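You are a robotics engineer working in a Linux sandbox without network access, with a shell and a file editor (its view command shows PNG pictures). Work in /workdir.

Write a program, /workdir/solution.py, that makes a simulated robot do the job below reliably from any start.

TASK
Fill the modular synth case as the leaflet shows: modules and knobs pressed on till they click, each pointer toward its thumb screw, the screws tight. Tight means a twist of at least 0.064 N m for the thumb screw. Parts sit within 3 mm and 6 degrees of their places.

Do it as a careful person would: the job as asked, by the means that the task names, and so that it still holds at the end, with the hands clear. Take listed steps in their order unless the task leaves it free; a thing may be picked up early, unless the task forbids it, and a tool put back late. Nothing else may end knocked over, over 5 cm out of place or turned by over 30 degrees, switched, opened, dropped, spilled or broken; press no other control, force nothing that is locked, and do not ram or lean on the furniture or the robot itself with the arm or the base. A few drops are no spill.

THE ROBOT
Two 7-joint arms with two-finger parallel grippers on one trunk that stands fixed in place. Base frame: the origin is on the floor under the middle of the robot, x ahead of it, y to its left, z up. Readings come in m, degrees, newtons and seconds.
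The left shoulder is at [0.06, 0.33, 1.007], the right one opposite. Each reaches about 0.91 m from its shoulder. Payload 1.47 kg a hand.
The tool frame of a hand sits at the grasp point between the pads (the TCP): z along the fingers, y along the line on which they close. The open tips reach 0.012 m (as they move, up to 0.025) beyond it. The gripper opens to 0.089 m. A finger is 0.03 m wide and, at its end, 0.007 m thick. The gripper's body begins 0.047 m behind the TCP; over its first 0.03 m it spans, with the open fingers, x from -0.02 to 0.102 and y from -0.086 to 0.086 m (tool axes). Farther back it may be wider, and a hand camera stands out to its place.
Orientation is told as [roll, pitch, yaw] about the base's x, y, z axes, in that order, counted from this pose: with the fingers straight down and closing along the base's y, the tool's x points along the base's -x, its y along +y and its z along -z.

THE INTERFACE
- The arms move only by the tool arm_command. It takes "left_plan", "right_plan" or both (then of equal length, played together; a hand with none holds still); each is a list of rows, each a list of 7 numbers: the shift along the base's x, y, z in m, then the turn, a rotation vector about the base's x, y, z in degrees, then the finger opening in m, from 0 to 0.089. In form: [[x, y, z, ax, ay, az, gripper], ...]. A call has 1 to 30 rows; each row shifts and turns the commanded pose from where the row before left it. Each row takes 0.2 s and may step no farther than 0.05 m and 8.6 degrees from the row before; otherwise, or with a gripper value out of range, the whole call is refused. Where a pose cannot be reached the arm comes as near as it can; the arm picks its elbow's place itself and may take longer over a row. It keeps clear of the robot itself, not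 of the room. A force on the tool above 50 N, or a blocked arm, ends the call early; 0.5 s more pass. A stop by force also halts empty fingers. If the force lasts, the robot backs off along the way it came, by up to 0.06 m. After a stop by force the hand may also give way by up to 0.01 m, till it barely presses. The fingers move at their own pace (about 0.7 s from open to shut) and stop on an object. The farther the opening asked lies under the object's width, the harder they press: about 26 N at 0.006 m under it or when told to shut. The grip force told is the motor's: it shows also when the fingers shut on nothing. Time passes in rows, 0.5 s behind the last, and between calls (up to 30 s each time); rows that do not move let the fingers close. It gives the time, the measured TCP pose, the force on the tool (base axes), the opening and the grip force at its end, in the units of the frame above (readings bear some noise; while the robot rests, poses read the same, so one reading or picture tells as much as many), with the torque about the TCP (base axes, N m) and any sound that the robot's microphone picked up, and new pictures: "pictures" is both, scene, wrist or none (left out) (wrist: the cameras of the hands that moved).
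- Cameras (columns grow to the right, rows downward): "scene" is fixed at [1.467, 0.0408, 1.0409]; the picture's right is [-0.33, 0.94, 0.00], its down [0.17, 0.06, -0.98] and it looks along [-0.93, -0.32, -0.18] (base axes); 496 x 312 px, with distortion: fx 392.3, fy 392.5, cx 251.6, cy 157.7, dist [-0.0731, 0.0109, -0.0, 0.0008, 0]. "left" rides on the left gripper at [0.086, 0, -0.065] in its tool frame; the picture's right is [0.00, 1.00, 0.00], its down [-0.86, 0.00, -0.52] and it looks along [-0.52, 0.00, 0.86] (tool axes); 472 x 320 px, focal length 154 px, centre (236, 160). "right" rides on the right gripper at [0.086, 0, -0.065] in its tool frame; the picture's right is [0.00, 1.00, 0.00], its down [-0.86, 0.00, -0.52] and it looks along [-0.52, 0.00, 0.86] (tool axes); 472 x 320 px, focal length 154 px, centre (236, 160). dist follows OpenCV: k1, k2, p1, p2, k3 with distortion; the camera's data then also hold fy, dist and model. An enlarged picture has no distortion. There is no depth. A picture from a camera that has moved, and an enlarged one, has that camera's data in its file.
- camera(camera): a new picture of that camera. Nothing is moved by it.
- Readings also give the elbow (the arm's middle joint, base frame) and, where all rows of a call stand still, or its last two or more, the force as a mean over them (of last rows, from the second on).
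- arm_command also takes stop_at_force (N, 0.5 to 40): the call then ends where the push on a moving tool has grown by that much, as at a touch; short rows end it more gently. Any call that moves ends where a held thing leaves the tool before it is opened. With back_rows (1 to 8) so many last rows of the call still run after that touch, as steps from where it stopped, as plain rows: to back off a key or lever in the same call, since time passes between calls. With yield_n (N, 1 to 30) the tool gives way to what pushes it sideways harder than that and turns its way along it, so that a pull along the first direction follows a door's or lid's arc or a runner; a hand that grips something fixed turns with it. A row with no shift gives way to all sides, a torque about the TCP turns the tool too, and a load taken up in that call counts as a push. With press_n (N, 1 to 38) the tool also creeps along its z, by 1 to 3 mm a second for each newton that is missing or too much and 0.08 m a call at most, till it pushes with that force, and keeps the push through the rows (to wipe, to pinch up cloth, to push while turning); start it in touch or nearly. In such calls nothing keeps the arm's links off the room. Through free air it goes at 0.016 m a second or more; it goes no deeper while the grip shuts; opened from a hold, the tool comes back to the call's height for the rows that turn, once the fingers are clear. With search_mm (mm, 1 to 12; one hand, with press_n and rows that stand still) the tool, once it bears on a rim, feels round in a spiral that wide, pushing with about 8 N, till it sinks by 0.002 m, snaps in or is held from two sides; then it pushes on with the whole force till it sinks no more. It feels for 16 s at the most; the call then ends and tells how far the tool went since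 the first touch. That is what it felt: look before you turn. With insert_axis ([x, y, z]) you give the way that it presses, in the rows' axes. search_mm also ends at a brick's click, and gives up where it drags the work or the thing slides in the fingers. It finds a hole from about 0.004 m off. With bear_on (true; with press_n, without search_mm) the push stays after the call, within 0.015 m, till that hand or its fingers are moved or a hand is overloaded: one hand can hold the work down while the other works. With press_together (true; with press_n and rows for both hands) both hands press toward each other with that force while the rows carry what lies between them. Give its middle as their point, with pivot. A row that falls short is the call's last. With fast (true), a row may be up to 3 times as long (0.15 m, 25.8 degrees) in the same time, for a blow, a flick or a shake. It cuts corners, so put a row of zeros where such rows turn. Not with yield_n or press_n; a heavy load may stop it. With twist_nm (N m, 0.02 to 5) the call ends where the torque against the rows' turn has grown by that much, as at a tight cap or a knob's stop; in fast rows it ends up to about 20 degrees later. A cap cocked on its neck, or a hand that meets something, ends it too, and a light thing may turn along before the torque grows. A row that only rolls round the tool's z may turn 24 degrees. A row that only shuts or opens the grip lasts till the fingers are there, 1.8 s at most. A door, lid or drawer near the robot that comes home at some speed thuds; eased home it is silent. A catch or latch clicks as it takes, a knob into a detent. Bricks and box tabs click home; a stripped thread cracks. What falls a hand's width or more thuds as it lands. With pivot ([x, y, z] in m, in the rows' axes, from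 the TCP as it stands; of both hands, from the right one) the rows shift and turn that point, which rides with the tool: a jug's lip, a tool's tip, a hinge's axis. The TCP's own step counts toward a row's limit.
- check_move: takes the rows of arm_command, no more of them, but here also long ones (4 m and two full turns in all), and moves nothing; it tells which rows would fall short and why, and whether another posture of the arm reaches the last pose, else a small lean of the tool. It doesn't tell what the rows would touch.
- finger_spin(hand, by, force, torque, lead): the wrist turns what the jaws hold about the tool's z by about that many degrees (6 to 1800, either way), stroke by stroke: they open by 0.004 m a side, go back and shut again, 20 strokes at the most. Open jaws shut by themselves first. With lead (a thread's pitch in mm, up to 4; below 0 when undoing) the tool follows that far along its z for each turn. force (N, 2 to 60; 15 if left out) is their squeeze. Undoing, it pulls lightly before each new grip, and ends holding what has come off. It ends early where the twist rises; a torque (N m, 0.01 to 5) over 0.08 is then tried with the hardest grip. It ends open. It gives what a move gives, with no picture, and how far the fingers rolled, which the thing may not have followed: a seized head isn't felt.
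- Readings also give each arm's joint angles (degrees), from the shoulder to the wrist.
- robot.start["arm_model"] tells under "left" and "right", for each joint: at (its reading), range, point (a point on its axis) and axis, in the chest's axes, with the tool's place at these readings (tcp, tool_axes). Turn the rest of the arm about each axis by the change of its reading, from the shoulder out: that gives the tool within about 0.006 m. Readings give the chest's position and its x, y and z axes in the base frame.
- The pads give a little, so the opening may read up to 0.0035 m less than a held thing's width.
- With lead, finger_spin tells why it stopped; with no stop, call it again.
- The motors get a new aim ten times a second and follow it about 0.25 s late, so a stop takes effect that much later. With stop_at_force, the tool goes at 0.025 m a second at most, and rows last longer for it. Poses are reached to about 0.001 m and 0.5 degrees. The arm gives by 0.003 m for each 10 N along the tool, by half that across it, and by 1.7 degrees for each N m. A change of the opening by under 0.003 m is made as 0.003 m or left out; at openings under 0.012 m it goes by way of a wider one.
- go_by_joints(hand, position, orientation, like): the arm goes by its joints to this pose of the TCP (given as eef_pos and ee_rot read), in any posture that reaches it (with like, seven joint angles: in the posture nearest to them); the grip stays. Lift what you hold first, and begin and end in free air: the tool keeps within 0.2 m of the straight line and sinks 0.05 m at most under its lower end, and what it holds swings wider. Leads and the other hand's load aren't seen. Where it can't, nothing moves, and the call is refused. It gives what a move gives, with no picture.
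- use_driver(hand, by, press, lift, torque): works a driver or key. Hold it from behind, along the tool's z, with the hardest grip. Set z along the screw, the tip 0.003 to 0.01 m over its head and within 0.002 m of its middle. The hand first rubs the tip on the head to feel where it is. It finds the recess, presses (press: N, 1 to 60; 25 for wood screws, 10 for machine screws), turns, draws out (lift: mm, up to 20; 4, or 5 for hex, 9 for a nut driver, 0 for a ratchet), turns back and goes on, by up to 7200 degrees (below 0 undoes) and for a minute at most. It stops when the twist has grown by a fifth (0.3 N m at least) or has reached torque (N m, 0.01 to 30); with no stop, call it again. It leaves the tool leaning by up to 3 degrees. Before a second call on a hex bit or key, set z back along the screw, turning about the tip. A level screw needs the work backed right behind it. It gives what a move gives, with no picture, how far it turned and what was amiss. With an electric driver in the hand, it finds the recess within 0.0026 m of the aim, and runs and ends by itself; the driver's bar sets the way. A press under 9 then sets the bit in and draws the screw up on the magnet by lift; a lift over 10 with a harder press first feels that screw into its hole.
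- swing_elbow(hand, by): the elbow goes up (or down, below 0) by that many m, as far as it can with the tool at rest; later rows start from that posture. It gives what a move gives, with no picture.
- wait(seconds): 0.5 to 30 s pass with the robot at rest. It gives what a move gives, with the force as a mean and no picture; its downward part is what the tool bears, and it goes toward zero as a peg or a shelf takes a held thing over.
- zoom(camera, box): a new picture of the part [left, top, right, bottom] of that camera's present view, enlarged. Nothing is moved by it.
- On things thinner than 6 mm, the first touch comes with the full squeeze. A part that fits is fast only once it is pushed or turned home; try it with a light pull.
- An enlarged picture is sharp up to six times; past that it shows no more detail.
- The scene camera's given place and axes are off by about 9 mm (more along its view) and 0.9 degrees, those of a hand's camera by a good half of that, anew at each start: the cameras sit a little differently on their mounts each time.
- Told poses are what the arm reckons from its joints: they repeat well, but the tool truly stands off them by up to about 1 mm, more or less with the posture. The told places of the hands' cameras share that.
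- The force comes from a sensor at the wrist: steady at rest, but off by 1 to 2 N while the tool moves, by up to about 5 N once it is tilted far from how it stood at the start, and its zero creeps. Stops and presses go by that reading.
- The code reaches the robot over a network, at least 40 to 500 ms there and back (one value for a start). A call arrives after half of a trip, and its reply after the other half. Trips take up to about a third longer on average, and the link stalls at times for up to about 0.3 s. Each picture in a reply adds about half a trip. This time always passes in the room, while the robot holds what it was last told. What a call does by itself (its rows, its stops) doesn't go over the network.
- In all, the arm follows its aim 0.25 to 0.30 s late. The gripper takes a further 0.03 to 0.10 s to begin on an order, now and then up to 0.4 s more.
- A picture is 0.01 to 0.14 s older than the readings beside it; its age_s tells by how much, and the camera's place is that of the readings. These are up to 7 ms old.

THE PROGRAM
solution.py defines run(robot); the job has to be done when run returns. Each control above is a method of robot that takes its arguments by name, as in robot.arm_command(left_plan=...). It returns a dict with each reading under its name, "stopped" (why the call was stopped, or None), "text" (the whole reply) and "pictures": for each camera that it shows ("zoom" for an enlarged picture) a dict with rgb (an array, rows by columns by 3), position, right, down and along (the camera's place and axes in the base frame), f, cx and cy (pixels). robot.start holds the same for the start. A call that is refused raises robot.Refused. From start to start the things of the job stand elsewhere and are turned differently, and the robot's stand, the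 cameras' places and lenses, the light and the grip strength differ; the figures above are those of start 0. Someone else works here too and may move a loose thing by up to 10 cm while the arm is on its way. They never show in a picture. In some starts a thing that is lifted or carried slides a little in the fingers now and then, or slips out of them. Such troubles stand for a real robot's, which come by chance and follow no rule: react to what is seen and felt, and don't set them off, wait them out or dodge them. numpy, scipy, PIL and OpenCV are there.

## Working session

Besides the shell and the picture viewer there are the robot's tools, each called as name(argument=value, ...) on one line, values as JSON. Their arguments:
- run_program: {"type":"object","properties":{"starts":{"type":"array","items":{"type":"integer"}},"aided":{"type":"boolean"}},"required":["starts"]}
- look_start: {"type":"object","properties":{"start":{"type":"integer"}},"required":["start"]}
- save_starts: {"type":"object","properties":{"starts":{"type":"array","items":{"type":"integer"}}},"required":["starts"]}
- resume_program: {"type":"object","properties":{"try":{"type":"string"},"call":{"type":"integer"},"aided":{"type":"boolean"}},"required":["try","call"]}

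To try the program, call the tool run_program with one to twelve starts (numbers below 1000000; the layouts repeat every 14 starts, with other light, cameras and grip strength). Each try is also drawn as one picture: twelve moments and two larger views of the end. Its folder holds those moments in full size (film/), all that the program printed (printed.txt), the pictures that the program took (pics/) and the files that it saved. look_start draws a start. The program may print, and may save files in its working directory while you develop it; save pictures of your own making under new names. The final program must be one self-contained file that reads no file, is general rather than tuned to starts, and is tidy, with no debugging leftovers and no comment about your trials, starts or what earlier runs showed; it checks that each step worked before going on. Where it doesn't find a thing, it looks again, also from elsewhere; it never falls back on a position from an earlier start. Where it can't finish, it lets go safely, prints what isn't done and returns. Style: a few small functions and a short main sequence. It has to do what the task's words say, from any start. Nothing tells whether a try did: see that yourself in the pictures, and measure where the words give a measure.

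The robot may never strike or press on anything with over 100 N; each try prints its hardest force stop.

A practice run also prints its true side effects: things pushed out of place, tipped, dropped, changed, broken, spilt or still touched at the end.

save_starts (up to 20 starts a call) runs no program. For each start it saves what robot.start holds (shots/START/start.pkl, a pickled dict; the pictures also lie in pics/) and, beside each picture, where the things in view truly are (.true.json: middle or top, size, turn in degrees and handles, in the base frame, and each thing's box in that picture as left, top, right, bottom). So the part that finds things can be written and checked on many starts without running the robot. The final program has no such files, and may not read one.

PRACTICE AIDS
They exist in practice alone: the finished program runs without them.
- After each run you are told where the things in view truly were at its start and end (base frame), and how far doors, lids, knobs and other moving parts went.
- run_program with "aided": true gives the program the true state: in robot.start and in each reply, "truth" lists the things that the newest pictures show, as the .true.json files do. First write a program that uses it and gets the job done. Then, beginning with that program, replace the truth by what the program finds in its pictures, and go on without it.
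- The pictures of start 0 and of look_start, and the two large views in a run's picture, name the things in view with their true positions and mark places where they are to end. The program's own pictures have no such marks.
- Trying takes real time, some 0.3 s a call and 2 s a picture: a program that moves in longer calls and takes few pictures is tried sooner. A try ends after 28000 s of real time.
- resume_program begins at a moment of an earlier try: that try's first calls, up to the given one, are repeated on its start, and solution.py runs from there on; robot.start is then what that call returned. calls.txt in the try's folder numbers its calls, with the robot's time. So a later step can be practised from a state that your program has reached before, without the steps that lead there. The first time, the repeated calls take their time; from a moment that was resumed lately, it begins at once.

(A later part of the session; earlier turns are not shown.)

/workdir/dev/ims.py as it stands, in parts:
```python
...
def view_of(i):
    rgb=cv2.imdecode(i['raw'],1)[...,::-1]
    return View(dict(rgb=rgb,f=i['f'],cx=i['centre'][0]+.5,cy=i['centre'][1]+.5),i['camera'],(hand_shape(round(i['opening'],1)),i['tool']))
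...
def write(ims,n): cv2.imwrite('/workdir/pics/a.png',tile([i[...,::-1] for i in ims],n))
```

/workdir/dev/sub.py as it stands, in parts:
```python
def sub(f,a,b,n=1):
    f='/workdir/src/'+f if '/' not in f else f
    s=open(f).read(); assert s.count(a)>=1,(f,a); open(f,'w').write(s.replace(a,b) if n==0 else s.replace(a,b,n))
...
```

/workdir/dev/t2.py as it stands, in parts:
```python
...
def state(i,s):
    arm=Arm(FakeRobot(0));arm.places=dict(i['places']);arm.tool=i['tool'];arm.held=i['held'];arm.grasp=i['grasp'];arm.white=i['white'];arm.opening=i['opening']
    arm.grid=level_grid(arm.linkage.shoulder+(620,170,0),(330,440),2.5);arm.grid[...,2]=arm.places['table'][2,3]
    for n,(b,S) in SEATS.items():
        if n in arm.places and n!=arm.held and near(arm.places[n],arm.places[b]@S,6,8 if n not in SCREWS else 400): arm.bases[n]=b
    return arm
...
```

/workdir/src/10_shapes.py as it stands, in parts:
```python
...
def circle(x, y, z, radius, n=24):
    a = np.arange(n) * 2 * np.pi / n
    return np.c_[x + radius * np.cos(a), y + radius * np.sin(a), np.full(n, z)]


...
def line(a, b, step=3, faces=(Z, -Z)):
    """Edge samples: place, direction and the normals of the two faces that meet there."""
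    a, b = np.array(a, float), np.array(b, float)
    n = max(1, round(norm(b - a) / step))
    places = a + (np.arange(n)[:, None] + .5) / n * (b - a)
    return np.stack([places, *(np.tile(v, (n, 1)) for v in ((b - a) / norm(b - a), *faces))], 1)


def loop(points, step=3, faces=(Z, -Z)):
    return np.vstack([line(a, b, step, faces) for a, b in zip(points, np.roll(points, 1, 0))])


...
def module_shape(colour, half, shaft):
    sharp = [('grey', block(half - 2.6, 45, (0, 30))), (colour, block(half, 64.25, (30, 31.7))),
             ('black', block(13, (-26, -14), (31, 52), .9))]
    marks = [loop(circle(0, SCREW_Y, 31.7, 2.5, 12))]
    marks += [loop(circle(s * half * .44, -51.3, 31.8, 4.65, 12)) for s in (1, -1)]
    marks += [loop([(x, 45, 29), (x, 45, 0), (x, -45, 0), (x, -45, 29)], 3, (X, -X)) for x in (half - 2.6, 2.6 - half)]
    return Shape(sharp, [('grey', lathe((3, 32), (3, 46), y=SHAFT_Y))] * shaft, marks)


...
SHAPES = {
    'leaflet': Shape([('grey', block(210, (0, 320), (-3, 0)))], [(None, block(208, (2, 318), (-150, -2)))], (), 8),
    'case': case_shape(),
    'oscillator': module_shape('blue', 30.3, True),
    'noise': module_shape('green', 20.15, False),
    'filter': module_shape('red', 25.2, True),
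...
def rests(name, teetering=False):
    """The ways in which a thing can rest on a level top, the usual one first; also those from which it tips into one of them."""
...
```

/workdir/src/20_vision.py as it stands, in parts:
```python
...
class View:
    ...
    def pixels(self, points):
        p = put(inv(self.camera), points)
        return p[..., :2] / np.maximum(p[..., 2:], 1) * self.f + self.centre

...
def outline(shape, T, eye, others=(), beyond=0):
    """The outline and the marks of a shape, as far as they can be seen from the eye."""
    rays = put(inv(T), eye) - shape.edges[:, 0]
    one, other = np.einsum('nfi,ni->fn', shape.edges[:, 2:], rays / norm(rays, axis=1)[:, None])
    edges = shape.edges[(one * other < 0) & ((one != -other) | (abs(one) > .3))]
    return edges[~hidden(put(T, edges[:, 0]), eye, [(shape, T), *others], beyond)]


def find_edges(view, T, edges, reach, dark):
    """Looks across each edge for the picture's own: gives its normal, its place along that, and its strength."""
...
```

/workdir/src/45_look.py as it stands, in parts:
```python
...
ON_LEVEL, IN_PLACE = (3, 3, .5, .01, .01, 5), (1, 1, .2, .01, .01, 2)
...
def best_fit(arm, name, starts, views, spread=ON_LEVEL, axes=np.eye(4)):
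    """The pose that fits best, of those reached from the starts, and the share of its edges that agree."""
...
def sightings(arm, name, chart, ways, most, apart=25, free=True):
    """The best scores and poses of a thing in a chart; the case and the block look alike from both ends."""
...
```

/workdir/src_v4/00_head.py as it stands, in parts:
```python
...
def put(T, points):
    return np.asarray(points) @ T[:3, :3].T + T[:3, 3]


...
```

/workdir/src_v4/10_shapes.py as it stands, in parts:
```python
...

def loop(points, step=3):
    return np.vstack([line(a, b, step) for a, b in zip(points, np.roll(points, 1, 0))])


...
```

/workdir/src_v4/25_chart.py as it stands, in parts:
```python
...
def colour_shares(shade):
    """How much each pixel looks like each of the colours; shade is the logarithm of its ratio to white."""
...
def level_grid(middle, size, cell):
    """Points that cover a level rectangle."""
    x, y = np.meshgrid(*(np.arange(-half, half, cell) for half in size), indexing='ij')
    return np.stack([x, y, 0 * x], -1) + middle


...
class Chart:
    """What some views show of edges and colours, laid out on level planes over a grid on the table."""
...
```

```bash
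cd /workdir && cat src/50_skills.py src/60_main.py; cat dev/trace.py dev/drop.py dev/t2.py dev/t8.py
```

```text
# ---------------------------------------------------------------- handling

def lower(arm, goal, force=3):
    """Goes gently to a pose, and gives how far short of it a touch stopped the hand."""
    stopped = arm.follow(goal, pace=5, rest=2, stop_at_force=force)['stopped']
    if stopped and arm.held and arm.opening < 5:
        raise Trouble(f'the {arm.held} slipped out')
    return norm(gap(arm.tool, goal)[:3]) if stopped else 0


def take(arm, name, grasp):
    """Takes hold of a thing, after a last look at it from just above."""
    tool, width, _ = (column[grasp] for column in grasps(name))
    across = (arm.places[name] @ tool)[:3, 1]
    above = shift(*35 * (Z - across[2] * across)) @ arm.places[name] @ tool
    arm.travel(above)
    arm.grip(width + GAPE)
    arm.settle(above)
    refit(arm, name, arm.view(put(arm.places[name], SHAPES[name].middle), SHAPES[name].radius + 10))
    feel = 2.5 * (name in SCREWS and name not in arm.bases)
    if lower(arm, shift(z=-feel) @ arm.places[name] @ tool) > 2.5 + feel:
        raise Trouble(f'the hand met something on its way to the {name}')
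    arm.grip(0)
    if not -4.5 < arm.opening - width < 2:
        raise Trouble(f'the fingers did not get the {name}')
    arm.held, arm.grasp = name, tool


def let_go(arm):
    """Eases the arm, opens the fingers a little and rises."""
    arm.follow(rest=3, yield_n=2)
    arm.held = None
    arm.grip(min(arm.opening + GAPE, WIDEST))
    arm.follow(shift(z=25) @ arm.tool, pace=10)


def release(arm, base):
    """Leaves the held thing where it is, resting on the base."""
    arm.note(arm.held, arm.tool @ inv(arm.grasp))
    if base != 'table':
        arm.bases[arm.held] = base
    let_go(arm)


def hover(arm, base, seat):
    """Brings the held thing over its seat, looks at both, and gives the tool's pose for having it in the seat."""
    above = shift(z=48 if arm.held in BAYS else 24)
    arm.travel(arm.places[base] @ seat @ arm.grasp)
    check_hold(arm)
    arm.settle(above @ arm.places[base] @ seat @ arm.grasp)
    if base != 'table':
        refit(arm, base, arm.view(put(arm.places[base], SHAPES[base].middle), SHAPES[base].radius))
        check_hold(arm)
    goal = arm.places[base] @ seat @ arm.grasp
    arm.settle(above @ goal)
    return goal


def set_down(arm, goal):
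    """Puts the held thing on the table."""
    if lower(arm, shift(z=-4) @ goal) > 12:
        raise Trouble(f'the {arm.held} did not get down on the table')
    release(arm, 'table')


def tow(arm, name):
    """Draws a thing that no grasp reaches to a better place, with the finger tips on its top."""
    tool, way = plan_tow(arm, name)
    arm.travel(tool)
    arm.grip(0)
    arm.settle(shift(z=12) @ tool)
    if not lower(arm, shift(z=-8) @ tool):
        raise Trouble(f'the fingers missed the {name}')
    arm.follow(shift(z=-3) @ arm.tool, shift(*way - 3 * Z) @ arm.tool, pace=4, stop_at_force=20)
    arm.note(name, shift(*way * .6) @ arm.places[name])
    let_go(arm)


def deliver(arm, name, goals, usable=True):
    """Takes a thing, setting it down and taking it anew as needed, till it hangs over a goal; gives the tool's pose there."""
    for _ in range(6):
        locate(arm, name)
        carry = plan(arm, name, goals, usable)
        if not carry:
            tow(arm, name)
            continue
        grasp, (base, seat), last = carry
        take(arm, name, grasp)
        arm.origin = arm.bases.pop(name, 'table')
        arm.move(shift(z=15) @ arm.tool, pace=5)
        goal = hover(arm, base, seat)
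        if last:
            return goal
        set_down(arm, goal)
    raise Trouble(f'the {name} was taken anew too often')


def feel(arm, force):
    """Feels round with the held thing till it sinks into its hole."""
    arm.follow(rest=2, press_n=force, search_mm=3, insert_axis=[0, 0, -1])


def recover(arm):
    """After a trouble: puts what is still held back where it was taken, or notes where it fell, and gets clear."""
    arm.follow(rest=2)
    name = arm.held
    if name and name not in arm.bases and arm.opening > 5:
        arm.move(shift(z=15) @ arm.tool, pace=5)
        arm.travel(arm.places[name] @ arm.grasp)
        lower(arm, shift(z=-4) @ arm.places[name] @ arm.grasp)
        return release(arm, arm.origin)
    if name and name not in arm.bases:
        fall = np.array([shift(z=-depth) @ arm.tool @ inv(arm.grasp) for depth in range(200)])
        arm.note(name, fall[np.argmax(separation(fall[:, None] @ SHAPES[name].frames, SHAPES[name].halves, arm.things()) < 3)])
    let_go(arm)


# ---------------------------------------------------------------- the steps of the job

def press(arm, force):
    arm.follow(shift(z=-45) @ arm.tool, pace=4, stop_at_force=force)


def clicked(arm):
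    return arm.sounds.rfind('snap') > arm.sounds.rfind('pop')


def snap_on(arm, name):
    """Presses a module into its bay, or a knob on its shaft, till it clicks."""
    base, seat = SEATS[name]
    locate(arm, 'case')
    goal = deliver(arm, name, [(base, seat)], name in BAYS or axial_grasps(name, 45))
    arm.sounds = ''
    on_rim = lower(arm, goal) > (18 if name in BAYS else 8.5)
    for force in (25, 32):
        if on_rim:
            feel(arm, force)
        if not clicked(arm):
            press(arm, force)
        on_rim = not clicked(arm)
    if 'snap' in arm.sounds:
        release(arm, base)
    if not clicked(arm):
        raise Trouble(f'the {name} did not click')


def sits_well(arm, name):
    """Looks whether a part is in its seat and, unless it is a screw, turned the right way."""
    base, seat = SEATS[name]
    locate(arm, 'case')
    arm.note(name, arm.places[base] @ seat)
    arm.bases[name] = base
    locate(arm, name)
    return near(arm.places[name], arm.places[base] @ seat, 4, 181 if name in SCREWS else 4)


def stand(arm, name):
    """Stands a screw in a free hole of the block, the farthest first, so that it can be taken from above."""
    locate(arm, 'block')
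    taken = [put(inv(arm.places['block']) @ arm.places[other], (0, 0, 0))[0] for other in arm.riders('block')]
    holes = [shift(x, 0, 16) for x in (-36, 0, 36) if all(abs(x - other) > 18 for other in taken)]
    holes.sort(key=lambda hole: -norm((arm.places['block'] @ hole)[:3, 3] - arm.linkage.shoulder))
    hole = holes[arm.failures // 2 % len(holes)]
    goal = deliver(arm, name, [('block', hole @ shift(z=-3) @ turn(Z, a) @ turn(Y, 5) @ shift(z=4)) for a in range(0, 360, 15)])
    if lower(arm, goal) > 3:
        raise Trouble(f'the {name} did not get into the block')
    release(arm, 'block')
    arm.note(name, arm.places['block'] @ hole)


def bring_case(arm):
    """Draws the case by a module's handle till the upright hand reaches all screw holes."""
    for _ in range(6):
        locate(arm, 'case')
        if holes_handy(arm, arm.places['case'][None], SPIN_REACH)[0]:
            return
        way, blockers = plan_slide(arm)
        for name in blockers:
            set_down(arm, deliver(arm, name, stages(arm, name, [(SHAPES['case'], T) for T in way[::-2]])[:12]))
        seat = inv(way[0]) @ arm.places['noise']
        cost = strain(arm, 'noise', way[:1] @ seat, arm.things('noise'))
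        cost += strain(arm, 'noise', way[-1:] @ seat, arm.things('case', *arm.riders('case')))
        if np.isinf(cost.min()):
            raise Trouble('no grasp draws the case')
        take(arm, 'noise', cost.argmin())
        arm.move(*way[1:] @ inv(way[0]) @ arm.tool, pace=9, rest=3)
        arm.note('case', arm.tool @ inv(arm.grasp) @ inv(seat))
        arm.follow(rest=3, yield_n=2)
        press(arm, 25)
        let_go(arm)
    raise Trouble('the case did not come near enough')


def catches(arm):
    """Gives the held screw a first turn, and tries by a light pull whether the thread has taken it."""
    arm.follow(arm.tool @ inv(arm.grasp) @ turn(Z, -50) @ arm.grasp, rest=1)
    before = arm.tool
    arm.follow(shift(z=12) @ before, pace=1.5, stop_at_force=4)
    return gap(before, arm.tool)[2] < 1.5


def fasten(arm, name):
    """Screws a thumb screw into its module till it is tight."""
    base, seat = SEATS[name]
    if arm.bases.get(name) != 'block':
        stand(arm, name)
    locate(arm, 'case')
    goal = deliver(arm, name, [(base, seat @ turn(Z, a)) for a in range(0, 360, 30)], axial_grasps(name, 1))
    for missed in range(3):
        if lower(arm, goal) > 7 or missed:
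            feel(arm, 8)
        if catches(arm):
            break
        arm.settle(shift(z=14) @ goal)
    else:
        raise Trouble(f'the {name} did not find its thread')
    for _ in range(5):
        stopped = arm.do('finger_spin', hand='right', by=1800, lead=.7, torque=.1)['stopped']
        if 'rose to the torque' in str(stopped):
            arm.asked = arm.opening
            return release(arm, base)
        if arm.opening < 5:
            break
    raise Trouble(f'the {name} did not get tight')
# ---------------------------------------------------------------- the job

def park(arm):
    """Takes the left hand out of the way, and the right one up over the table."""
    step = (np.array([.35, .45, 1.1]) - arm.robot.start['left_eef_pos']) / 16
    arm.do('arm_command', left_plan=[[*step.tolist(), 0, 0, 0, WIDEST / 1000]] * 16)
    arm.follow(pose(overhead(arm, 21, 480, 10)[:3, 3], arm.tool[:3, :3]))


def get_ready(arm):
    """Calibrates the camera, and finds the table and what stands on it."""
    shoulder = arm.linkage.shoulder
    arm.places = {'table': shift(z=shoulder[2] - 80)}
    fingers, views = finger_views(arm), survey(arm)
    calibrate(arm, fingers, views)
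    arm.white, arm.grid = white_of(views), level_grid(shoulder + (620, 170, 0), (330, 440), 2.5)
    find_table(arm, views)
    for _ in range(2):
        arm.places = {'table': arm.places['table']}
        take_stock(arm, views, ['leaflet'])
        arm.places['wall'] = shift(*arm.places['leaflet'][:3, 3]) @ turn(Z, 90 * round(heading(arm.places['leaflet'][:, 0]) / 90))
        arm.places['fence'] = arm.places['wall'] @ rests('leaflet')[0]
        take_stock(arm, views, LOOSE)
        arm.grid[..., 2] = arm.places['table'][2, 3] = arm.places['case'][2, 3] + calibrate(arm, fingers, views, ('case', 'block'))
    arm.bench = ConvexHull(np.vstack([put(arm.places[name], SHAPES[name].corners) for name in LOOSE])[:, :2]).equations


def insist(arm, step, *arguments):
    """Does a step, and does it anew after a trouble."""
    for arm.failures in range(7):
        try:
            if arm.failures:
                recover(arm)
            return step(arm, *arguments)
        except Trouble as trouble:
            last = trouble
    raise last


def mount(arm, name):
    """Puts a part in its seat, unless it is fast there already, and checks it."""
    if name not in arm.fast:
        (fasten if name in SCREWS else snap_on)(arm, name)
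        arm.fast.add(name)
    if not sits_well(arm, name):
        arm.fast.remove(name)
        raise Trouble(f'the {name} does not sit well')


def stand_screws(arm):
    """Stands the screws in the block; one that cannot be got at now is left till the others are out of its way."""
    for name in SCREWS:
        try:
            insist(arm, stand, name)
        except Trouble:
            insist(arm, recover)


def withdraw(arm):
    """Puts down what is still held and takes the hand up, clear of everything."""
    with suppress(Trouble):
        recover(arm)
    with suppress(Trouble):
        if arm.held:
            lower(arm, shift(z=-arm.cruise()) @ arm.tool)
            let_go(arm)
        arm.travel(overhead(arm, 21, 480, 10))


def run(robot):
    arm = Arm(robot)
    try:
        park(arm)
        insist(arm, get_ready)
        for name in BAYS:
            insist(arm, mount, name)
        stand_screws(arm)
        insist(arm, bring_case)
        for name in (*sorted(SCREWS, key=lambda name: name not in arm.bases), *KNOBS):
            insist(arm, mount, name)
    except Trouble as trouble:
        print(f'Stopped, as {trouble}. Not done:', ', '.join(name for name in SEATS if name not in arm.fast))
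    withdraw(arm)


# ---- development tracing
import time as _time, traceback as _tb, pickle as _pickle
np.set_printoptions(precision=1, suppress=True, linewidth=220)
_S = dict(n=0, calls=0, clock=0, log=[], ims=[])
def _say(*a): _S['log'].append(f"[{_S['calls']} t{_S['clock']:.0f}] " + ' '.join(str(v) for v in a))
class _Robot:
    def __init__(s, r): s._r = r; s.start = r.start; s.Refused = r.Refused
    def __getattr__(s, k):
        f = getattr(s._r, k)
        def g(**a):
            _S['calls'] += 1
            arm = _S.get('arm')
            if k == 'go_by_joints' and 'leaflet' in arm.places:
                q = np.linspace(arm.joints, a['like'], 15); P = arm.linkage.forward(q)[0]
                _say('  SWING', arm.joints.round(), np.round(a['like']), 'dev', norm(P[:, :3, 3] - arm.tool[:3, 3], axis=1).max().round(), 'room', arm.room(P, q, arm.opening, arm.things(), arm.load()).min().round(), 'leaf', arm.room(P, q, arm.opening, arm.things(*LOOSE, 'table')).min().round())
                a0 = dict(a)
            r = f(**a); _S['clock'] = r.get('clock', _S['clock'])
            opts = {n: v for n, v in a.items() if 'plan' not in n and k != 'go_by_joints'}
            if k != 'zoom' and (r.get('stopped') or r.get('heard') or k != 'arm_command' or 'press_n' in a or 'yield_n' in a or max(map(abs, r['right_contact_force'])) > 5):
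                _say('  *', k, opts, '| stop:', (r.get('stopped') or '').replace('(right hand)', '').replace('the force on the tool changed by as much as was asked', 'touch').split('; the commanded')[0], '| heard:', r.get('heard'), 'F', r.get('right_contact_force'), 'T', r.get('right_torque'), 'p', r.get('right_eef_pos'), 'w', r.get('right_gripper_width'), 'q', r.get('right_joint angles'),
                     {n: v for n, v in r.items() if not n.startswith(('left', 'right', 'chest', 'stopped')) and n not in ('text', 'pictures', 'clock', 'stopped', 'heard', 'truth')})
            return r
        return g
def _wrap(name):
    f = globals()[name]
    def g(arm, *a, **k):
        _say(name, *[v if isinstance(v, (str, int, float, np.integer)) else '' for v in a], 'q', arm.joints.round())
        try: return f(arm, *a, **k)
        except Trouble as e:
            if not hasattr(e, 'told'): _say('!! TROUBLE', e); e.told = 1; _S.setdefault('troubles', []).append(f"[{_S['calls']}] {str(e).replace('(right hand)', '').split('; the comm')[0]}")
            raise
    globals()[name] = g
for _n in ('survey', 'locate', 'set_down', 'let_go', 'snap_on', 'fasten', 'stand', 'bring_case', 'tow', 'recover', 'sits_well'):
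    if _n in globals(): _wrap(_n)
_best_fit = best_fit
def best_fit(arm, name, starts, views, *a, **k):
    T, share = _best_fit(arm, name, starts, views, *a, **k)
    ref = arm.tool @ inv(arm.grasp) if name == arm.held else arm.places.get(name)
    _S['n'] += 1
    if T is None: _say('  fit', _S['n'], name, 'no candidate')
    else: _say('  fit', _S['n'], name, 'held' * (name == arm.held), f'{share:.2f}', put(T, SHAPES[name].middle), 'd', '' if ref is None else gap(ref @ shift(*SHAPES[name].middle), T @ shift(*SHAPES[name].middle)))
    if len(views) == 1:
        v = views[0]; im = np.ascontiguousarray(v.rgb.astype(np.uint8))
        if T is not None:
            for u, w in v.pixels(put(T, outline(SHAPES[name], T, v.camera[:3, 3], [v.hand])[:, 0])):
                if abs(u) < 3000 and abs(w) < 3000: cv2.circle(im, (int(u * 8), int(w * 8)), 7, (255, 0, 255), -1, cv2.LINE_AA, 3)
        cv2.putText(im, f"{_S['n']} {name} {share:.2f}", (4, 16), 0, .55, (255, 255, 0), 2)
        _S['ims'].append(dict(n=_S['n'], name=name, jpg=cv2.imencode('.jpg', im[..., ::-1])[1], raw=cv2.imencode('.jpg', v.rgb.astype(np.uint8)[..., ::-1], [1, 95])[1], f=v.f, centre=v.centre, camera=v.camera, tool=arm.tool, opening=arm.opening,
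                              T=T, starts=list(starts), args=a, places=dict(arm.places), held=arm.held, grasp=arm.grasp, white=arm.white, share=share))
    return T, share
_plan = plan
def plan(arm, name, goals, *a, **k):
    t = _time.time()
    r = _plan(arm, name, goals, *a, **k)
    if not r: _say('plan', name, 'none'); return r
    g, (base, seat), last = r
    G, w, c = [v[g] for v in grasps(name)]; A = arm.places[name] @ G; B = arm.places[base] @ seat @ G
    tl = lambda T: round(np.degrees(np.arccos(np.clip(-T[2, 2], -1, 1))))
    _say('plan', name, f'w{w:.0f} c{c:.2f} t{tl(A)}@{heading(A[:3,2]):.0f} > t{tl(B)}@{heading(B[:3,2]):.0f}', base, B[:3, 3], last, f'{_time.time() - t:.1f}s')
    return r
_Arm = Arm
class Arm(_Arm):
    def __init__(s, r): super().__init__(r); _S['arm'] = s
_survey = survey
def survey(arm):
    views = _survey(arm)
    _S.setdefault('surveys', []).append(dict(call=_S['calls'], views=views))
    return views
_sits_well = sits_well
def sits_well(arm, name):
    r = _sits_well(arm, name); b, S = SEATS[name]
    _S.setdefault('seats', {})[name] = gap(arm.places[b] @ S, arm.places[name])[[0, 1, 5]].round(1).tolist()
    return r
def _post(arm): pass
_run = run
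def run(robot):
    try: _run(_Robot(robot)); _post(_S['arm'])
    except Exception as e:
        _say(_tb.format_exc()); print('EXC', repr(e)[:200])
    print(_S.get('seats'))
    print('troubles:', _S.get('troubles'), 'clock', _S['clock'], 'calls', _S['calls'])
    open('trace.txt', 'w').write('\n'.join(_S['log']) + '\n')
    _pickle.dump(_S['ims'], open('ims.pkl', 'wb'))
    _pickle.dump([dict(call=s['call'], views=[dict(raw=cv2.imencode('.jpg', v.rgb.astype(np.uint8)[..., ::-1], [1, 95])[1], f=v.f, centre=v.centre, camera=v.camera, tool=v.hand[1], opening=88) for v in s['views']]) for s in _S.get('surveys', [])], open('surveys.pkl', 'wb'))

# ---- injected drops
_hover = hover
_D = dict(count={})
def hover(arm, base, seat):
    rng = _D.setdefault('rng', np.random.default_rng(int(_time.time() * 1000) % 2 ** 31))
    name = arm.held
    if base != 'table' and _D['count'].get(name, 0) < 1 and rng.random() < DROP_P.get(name, DROP_P['']):
        _D['count'][name] = 1
        goal = arm.places[base] @ seat @ arm.grasp
        path, _ = arm.route(goal)
        k = int(len(path) * rng.random())
        arm.move(path[0], pace=20)
        if k > 1: arm.move(*path[1:k])
        arm.asked = arm.opening + 10; arm.follow(*path[k:k + 3]); arm.grip(0)
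        _say('DROP', name, k, len(path), arm.tool[:3, 3])
        _S.setdefault('troubles', []).append(f"[{_S['calls']}] DROP {name}")
        raise Trouble('dropped')
    return _hover(arm, base, seat)
DROP_P = {'': .4, 'oscillator': .5, 'noise': .5, 'filter': .5, 'blue knob': .8, 'red knob': .8}
from surv import *
# assembly fit versus single fits, in the views of the case
def state(i,s):
    arm=Arm(FakeRobot(0));arm.places=dict(i['places']);arm.tool=i['tool'];arm.held=i['held'];arm.grasp=i['grasp'];arm.white=i['white'];arm.opening=i['opening']
    arm.grid=level_grid(arm.linkage.shoulder+(620,170,0),(330,440),2.5);arm.grid[...,2]=arm.places['table'][2,3]
    for n,(b,S) in SEATS.items():
        if n in arm.places and n!=arm.held and near(arm.places[n],arm.places[b]@S,6,8 if n not in SCREWS else 400): arm.bases[n]=b
    return arm
if __name__=='__main__':
  for run,s in [(19,4),(19,9),(19,10),(19,12),(19,13),(17,2),(17,7)]:
    I=ims(run,s)
    for i in I.values():
        arm=state(i,s)
        if i['name']=='case' and not i['held'] and len([b for b in BAYS if b in arm.bases])==3:
            v=view_of(i);T,share=best_fit(arm,'case',[i['T']],[v]);arm.note('case',T)
            out=[]
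            for m in BAYS:
                arm.places[m]=T@SEATS[m][1]
                M,sh=best_fit(arm,m,[T@SEATS[m][1]],[v],(1,1,.01,.01,.01,1))
                out.append((gap(SEATS[m][1],inv(T)@M)[[0,1,5]].round(1).tolist(),round(sh,2)))
            print(run,s,i['n'],round(share,2),gap(i['T'],T).round(1),out)
from t2 import *
for s,n in ((22,103),(22,106),(32,118),(32,119),(32,121)):
    i=ims(27,s)[n];arm=state(i,s);name='noise';v=view_of(i);shape=SHAPES[name]
    ref={22:ims(27,22)[106]['T'],32:ims(27,32)[121]['T']}[s]
    print(s,n)
    for S in i['starts']:
        T,sh=best_fit(arm,name,[S],[v]);m=lambda T:put(inv(ref),put(T,shape.middle))-shape.middle
        print('  ',(inv(ref)@S)[1,1].round(),(inv(ref)@S)[2,2].round(),m(S).round(),m(T).round(1),round(sh,2))
```

```bash
cd /workdir && cp src_v4/20_vision.py src/20_vision.py && python - <<'E'
import sys;sys.path.insert(0,'dev')
from sub import *
sub('10_shapes.py',"""    marks += [loop([(x, 45, 29), (x, 45, 0), (x, -45, 0), (x, -45, 29)], 3, (X, -X)) for x in (half - 2.6, 2.6 - half)]\n""","")
sub('10_shapes.py',"""def loop(points, step=3, faces=(Z, -Z)):
    return np.vstack([line(a, b, step, faces) for a, b in zip(points, np.roll(points, 1, 0))])""","""def loop(points, step=3):
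    return np.vstack([line(a, b, step) for a, b in zip(points, np.roll(points, 1, 0))])""")
E
cat dev/sub.py dev/show.py dev/surv.py; ./build.sh; python dev/show.py r27_22 103:104 106:107 109:110 r27_32 118:120 121:122
```

```text
def sub(f,a,b,n=1):
    f='/workdir/src/'+f if '/' not in f else f
    s=open(f).read(); assert s.count(a)>=1,(f,a); open(f,'w').write(s.replace(a,b) if n==0 else s.replace(a,b,n))
def put_def(f,name,text):
    """replace a top-level def or method"""
    import re
    f='/workdir/src/'+f; s=open(f).read()
    m=re.search(r'^( *)def '+name+r'\(',s,re.M); assert m,(f,name)
    ind=m.group(1); e=re.search(r'\n+(?=^'+ind+r'[^\s]|^[^\s]|\Z)',s[m.end():],re.M)
    open(f,'w').write(s[:m.start()]+text.strip('\n')+s[m.end()+e.start():])
import sys,pickle,cv2,glob,numpy as np
sys.path.insert(0,'/workdir/dev')
from viz import tile
ims=[]
args=sys.argv[1:]
run=None
for a in args:
    if a.startswith('r'):
        run=pickle.load(open(glob.glob(f'/workdir/runs/{int(a[1:]):03d}_*/ims.pkl')[0],'rb')) if '_' not in a else pickle.load(open(f'/workdir/runs/{int(a[1:].split("_")[0]):03d}_start{a.split("_")[1]}/ims.pkl','rb'))
    else:
        lo,hi=(map(int,a.split(':')) if ':' in a else (int(a),int(a)))
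        ims+=[cv2.imdecode(i['jpg'],1) for i in run if lo<=i['n']<=hi]
cv2.imwrite('/workdir/pics/a.png',tile(ims[:20],min(4,len(ims))))
from ims import *
import os
def cam_of(j):
    axes=Rotation.from_matrix(np.transpose([j['right'],j['down'],j['along']])).as_matrix()
    return pose(np.multiply(j['position'],1000),axes)
def surv(run,s,first=10,n=9):
    d=f'/workdir/runs/{run:03d}_start{s}/'
    I=ims(run,s);i=I[min(I)];M=inv(i['tool'])@i['camera']
    arm=Arm(FakeRobot(s)) if os.path.exists(f'/workdir/shots/{s}') else Arm(FakeRobot(0))
    M0=arm.mount
    fs=[f for f in sorted(glob.glob(d+'pics/*_zoom.json')) if int(os.path.basename(f).split('_')[0])>=first][:n]
    views=[]
    for f in fs:
        j=json.load(open(f));tool=cam_of(j)@inv(M0);j['rgb']=cv2.imread(f[:-4]+'png')[...,::-1]
        views.append(View(j,tool@M,(hand_shape(88),tool)))
    arm.mount=M;arm.white=i['white'];arm.places=dict(i['places'])
    arm.grid=level_grid(arm.linkage.shoulder+(620,170,0),(330,440),2.5);arm.grid[...,2]=arm.places['table'][2,3]
    return arm,views
if __name__=='__main__':
    arm,views=surv(int(sys.argv[1]),int(sys.argv[2]),int(sys.argv[3]),int(sys.argv[4]))
    write([v.rgb.astype(np.uint8) for v in views],3)
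def survey_calls(run,s):
    """call numbers of the first survey's zooms"""
    z=[int(l.split()[0]) for l in open(f'/workdir/runs/{run:03d}_start{s}/calls.txt') if 'zoom' in l]
    return z[3:12]
def first_survey(run,s):
    arm,views=surv(run,s,0,12)
    return arm,views[3:]
def surveys(run,s): return [(S['call'],[view_of(v) for v in S['views']]) for S in pickle.load(open(f'/workdir/runs/{run:03d}_start{s}/surveys.pkl','rb'))]
```

View /workdir/pics/a.png

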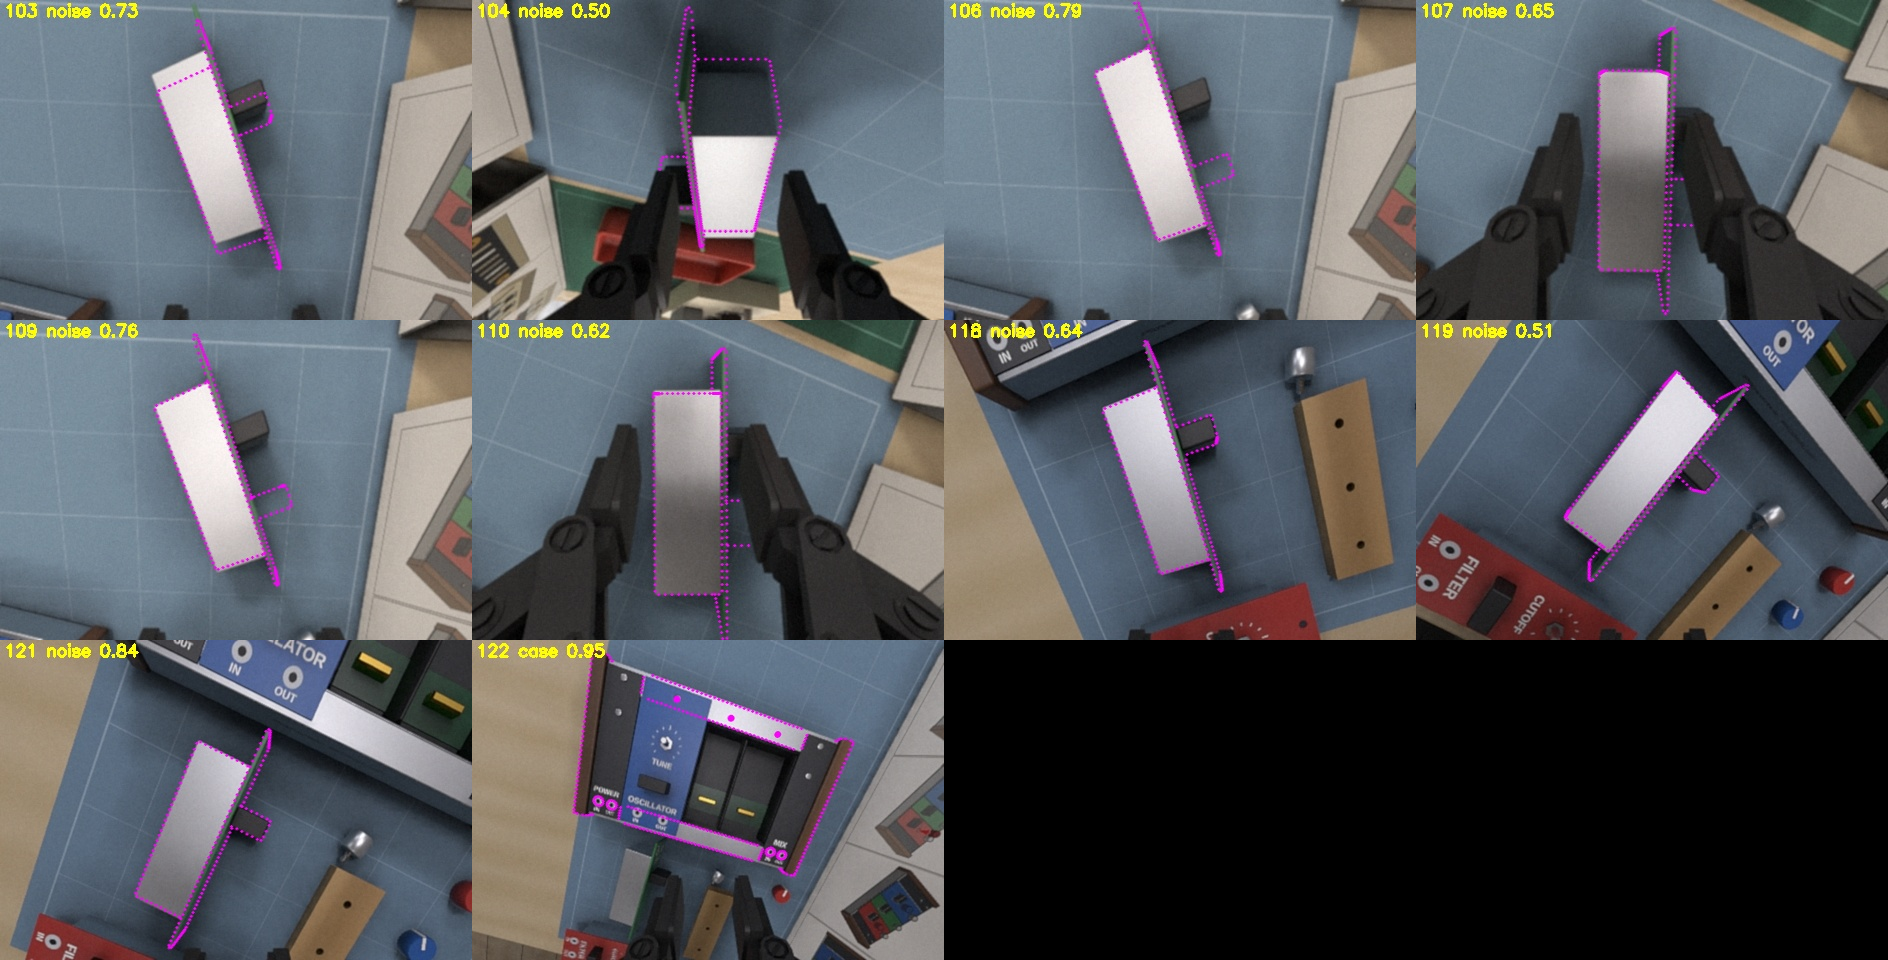

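```bash
cd /workdir/dev && cat > t10.py <<'E'
from t2 import *
out=[]
for s,n in ((22,103),(22,106),(22,109),(32,118),(32,119)):
    i=ims(27,s)[n];arm=state(i,s);name='noise';v=view_of(i);shape=SHAPES[name];T=arm.places[name]
    middle=np.r_[put(T,shape.middle)[:2],arm.grid[0,0,2]]
    chart=Chart([v],level_grid(middle,[shape.radius+25]*2,2),arm.white)
    found=[s for way in rests(name) for s in sightings(arm,name,chart,[way],4,shape.radius/12,norm(chart.grid-middle,axis=2)<30)]
    found.sort(key=lambda s:-s[0])
    print(s,n,arm.white,[round(f[0],2) for f in found], middle, i['T'][:3,3])
    for sc,S in found[:3]:
        F,sh=best_fit(arm,name,[S],[v])
        im=np.ascontiguousarray(v.rgb.astype(np.uint8))
        for P,c in ((S,(0,255,0)),(F,(255,0,255))):
            for u,w in v.pixels(put(P,outline(shape,P,v.camera[:3,3],[v.hand])[:,0])): cv2.circle(im,(int(u*8),int(w*8)),7,c,-1,cv2.LINE_AA,3)
        cv2.putText(im,f'{n} {sc:.2f} {sh:.2f}',(4,16),0,.55,(255,255,0),2);out.append(im)
    cs=colour_shares(np.log((v.rgb+8)/(arm.white+8)))
    out.append((np.stack([cs[...,6],cs[...,2],cs[...,5]],-1)*255).astype(np.uint8))
write(out,4)
E
python t10.py
```

```text
22 103 [194.  187.5 186. ] [np.float64(0.37), np.float64(0.33), np.float64(0.28), np.float64(0.27), np.float64(0.21), np.float64(0.2), np.float64(0.19), np.float64(0.18)] [ 864.73 -297.41  729.84] [ 853.84 -273.54  746.77]
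22 106 [194.  187.5 186. ] [np.float64(0.36), np.float64(0.34), np.float64(0.29), np.float64(0.26), np.float64(0.21), np.float64(0.19), np.float64(0.17), np.float64(0.16)] [ 863.63 -297.52  729.84] [ 860.66 -270.52  747.02]
22 109 [194.  187.5 186. ] [np.float64(0.35), np.float64(0.34), np.float64(0.27), np.float64(0.26), np.float64(0.23), np.float64(0.19), np.float64(0.19), np.float64(0.18)] [ 869.79 -295.7   729.84] [ 861.17 -270.49  746.94]
32 118 [185. 184. 192.] [np.float64(0.43), np.float64(0.42), np.float64(0.39), np.float64(0.3), np.float64(0.27), np.float64(0.23), np.float64(0.22), np.float64(0.22), np.float64(0.07), np.float64(0.07), np.float64(0.06), np.float64(0.06)] [559.93 -77.41 729.23] [558.82 -51.7  746.42]
32 119 [185. 184. 192.] [np.float64(0.28), np.float64(0.23), np.float64(0.21), np.float64(0.18), np.float64(0.16), np.float64(0.15), np.float64(0.15), np.float64(0.15), np.float64(0.08), np.float64(0.05)] [559.93 -77.41 729.23] [559.34 -51.82 746.54]
```

View /workdir/pics/a.png

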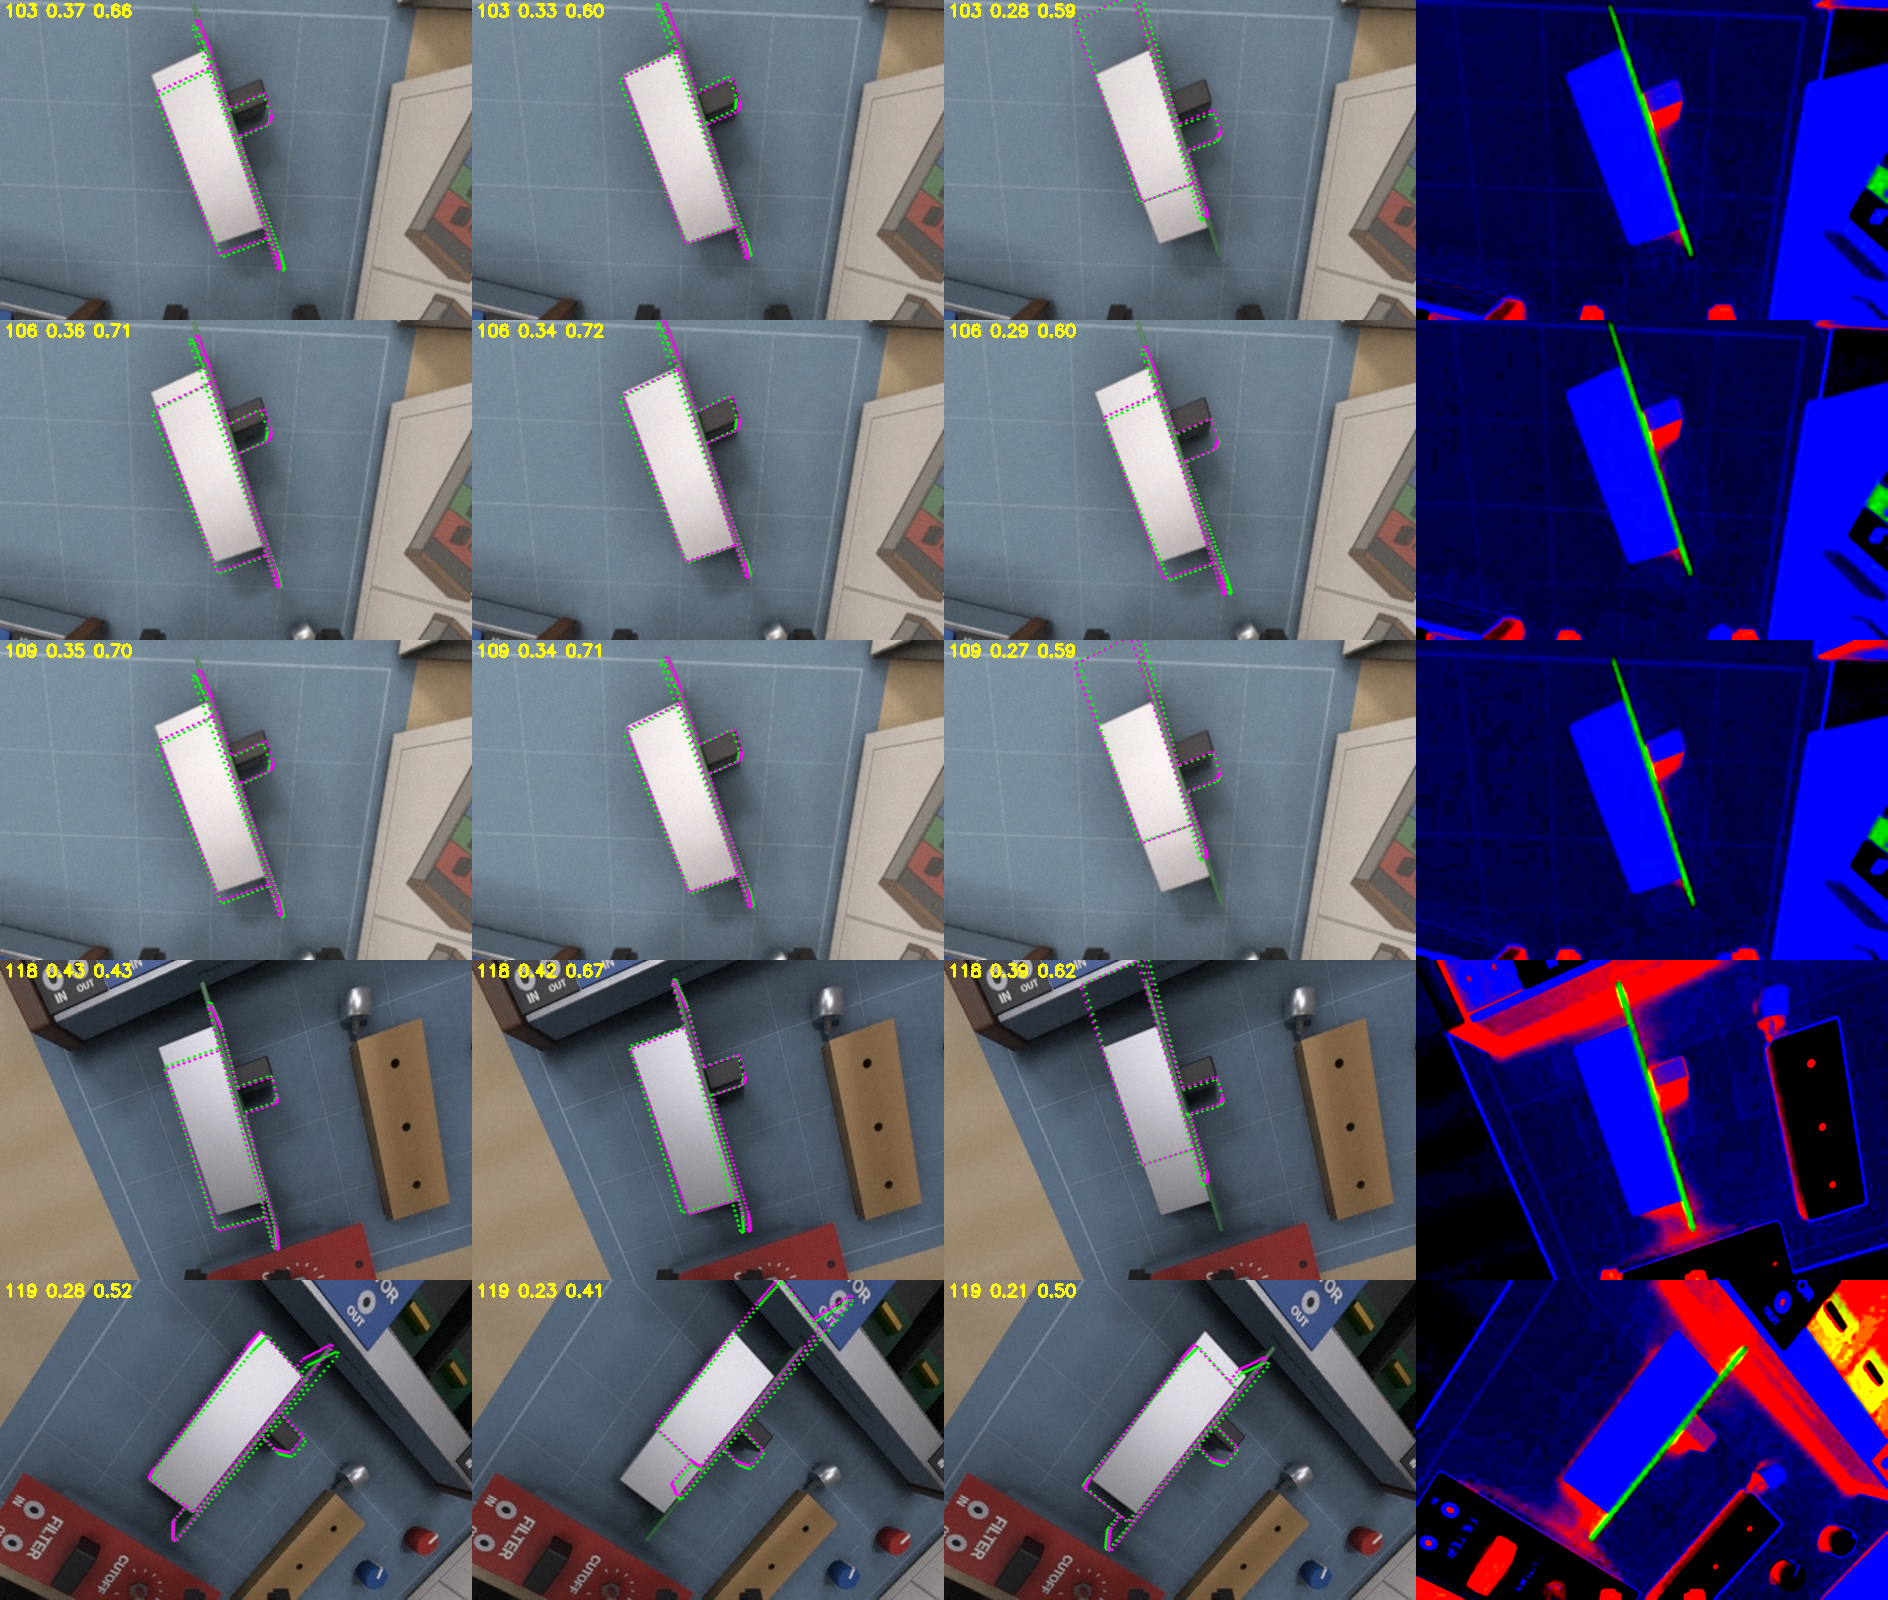

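```bash
cd /workdir/dev && cat > t11.py <<'E'
from t2 import *
out=[]
np.set_printoptions(precision=2,suppress=True)
for s,n in ((22,103),(22,106),(22,109),(32,118),(32,119),(32,121)):
    i=ims(27,s)[n];arm=state(i,s);name='noise';v=view_of(i);shape=SHAPES[name];T=arm.places[name]
    middle=np.r_[put(T,shape.middle)[:2],arm.grid[0,0,2]]
    chart=Chart([v],level_grid(middle,[shape.radius+25]*2,2),arm.white)
    found=[s for way in rests(name) for s in sightings(arm,name,chart,[way],4,shape.radius/12,norm(chart.grid-middle,axis=2)<30)]
    found.sort(key=lambda s:-s[0])
    S=found[1 if n not in (119,121) else 0][1]
    for spread in (ON_LEVEL,(3,3,3,.01,.01,5),(3,3,.5,8,8,5),(3,3,3,8,8,5)):
        F,sh=best_fit(arm,name,[S],[v],spread)
        F,sh=best_fit(arm,name,[F],[v],spread)
        print(s,n,spread,round(sh,2),F[2,:3],np.degrees(np.arccos(F[2,2])).round(1),(put(F,shape.corners)[:,2].min()-middle[2]).round(1))
    im=cv2.resize(v.rgb.astype(np.uint8),None,fx=2,fy=2)
    F,sh=best_fit(arm,name,[S],[v])
    E=outline(shape,F,v.camera[:3,3],[v.hand]);w=max(2,.6*v.f/norm(put(F,shape.middle)-v.camera[:3,3]))
    ac,tg,wt=find_edges(v,F,E,w,False);px=v.pixels(put(F,E[:,0]));miss=(px*ac).sum(1)-tg
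    for (u,y),m,k in zip(px*2+.5,miss,wt): cv2.circle(im,(int(u*8),int(y*8)),12,(0,255,0) if abs(m)<w/2 and k>.4 else (255,0,0) if k>.4 else (255,255,0),-1,cv2.LINE_AA,3)
    out.append(im[:,150:800])
write(out,3)
E
python t11.py; grep -n "noise" ../runs/027_start22/*.txt | grep -iv "trace" | head -5 | cut -c1-400
```

```text
22 103 (3, 3, 0.5, 0.01, 0.01, 5) 0.57 [ 1.   -0.    0.09] 85.0 -0.1
22 103 (3, 3, 3, 0.01, 0.01, 5) 0.72 [ 1.   -0.    0.09] 85.0 -3.7
22 103 (3, 3, 0.5, 8, 8, 5) 0.67 [ 1.   -0.01  0.05] 87.3 -1.5
22 103 (3, 3, 3, 8, 8, 5) 0.67 [ 1.   -0.01  0.05] 87.3 -2.2
22 106 (3, 3, 0.5, 0.01, 0.01, 5) 0.68 [ 1.   -0.    0.09] 85.0 -0.1
22 106 (3, 3, 3, 0.01, 0.01, 5) 0.74 [1.   0.   0.09] 85.0 -3.3
22 106 (3, 3, 0.5, 8, 8, 5) 0.7 [ 1.   -0.02  0.04] 87.6 -1.6
22 106 (3, 3, 3, 8, 8, 5) 0.7 [ 1.   -0.02  0.04] 87.6 -1.7
22 109 (3, 3, 0.5, 0.01, 0.01, 5) 0.71 [ 1.   -0.    0.09] 85.0 0.0
22 109 (3, 3, 3, 0.01, 0.01, 5) 0.78 [1.   0.   0.09] 85.0 -3.9
22 109 (3, 3, 0.5, 8, 8, 5) 0.69 [ 1.   -0.02  0.03] 88.3 -1.7
22 109 (3, 3, 3, 8, 8, 5) 0.7 [ 1.   -0.02  0.03] 88.3 -1.8
32 118 (3, 3, 0.5, 0.01, 0.01, 5) 0.68 [1.   0.   0.09] 85.0 -0.7
32 118 (3, 3, 3, 0.01, 0.01, 5) 0.66 [1.   0.   0.09] 85.0 -2.6
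32 118 (3, 3, 0.5, 8, 8, 5) 0.66 [1.   0.   0.02] 88.7 -0.3
32 118 (3, 3, 3, 8, 8, 5) 0.78 [ 1.   -0.    0.02] 88.6 1.6
32 119 (3, 3, 0.5, 0.01, 0.01, 5) 0.52 [1.   0.   0.09] 85.0 -0.3
32 119 (3, 3, 3, 0.01, 0.01, 5) 0.6 [1.   0.   0.09] 85.0 -5.5
32 119 (3, 3, 0.5, 8, 8, 5) 0.61 [0.99 0.   0.11] 83.5 -1.1
32 119 (3, 3, 3, 8, 8, 5) 0.67 [ 0.99 -0.05  0.11] 83.4 -6.3
32 121 (3, 3, 0.5, 0.01, 0.01, 5) 0.8 [1.   0.   0.09] 85.0 -0.7
32 121 (3, 3, 3, 0.01, 0.01, 5) 0.81 [1.   0.   0.09] 85.0 -2.0
32 121 (3, 3, 0.5, 8, 8, 5) 0.8 [0.99 0.16 0.01] 89.7 -10.4
32 121 (3, 3, 3, 8, 8, 5) 0.8 [0.98 0.18 0.01] 89.7 -10.4
../runs/027_start22/printed.txt:1:Stopped, as the noise is no longer where it was. Not done: noise, filter, screw 1, screw 2, screw 3, blue knob, red knob
../runs/027_start22/printed.txt:3:troubles: ['[40] the oscillator is no longer where it was', '[96] the noise is no longer where it was', '[116] the hand met something on its way to the noise', '[131] the hand met something on its way to the noise', '[147] the hand met something on its way to the noise', '[165] the hand met something on its way to the noise', '[246] DROP noise', '[246] dropped', '
```

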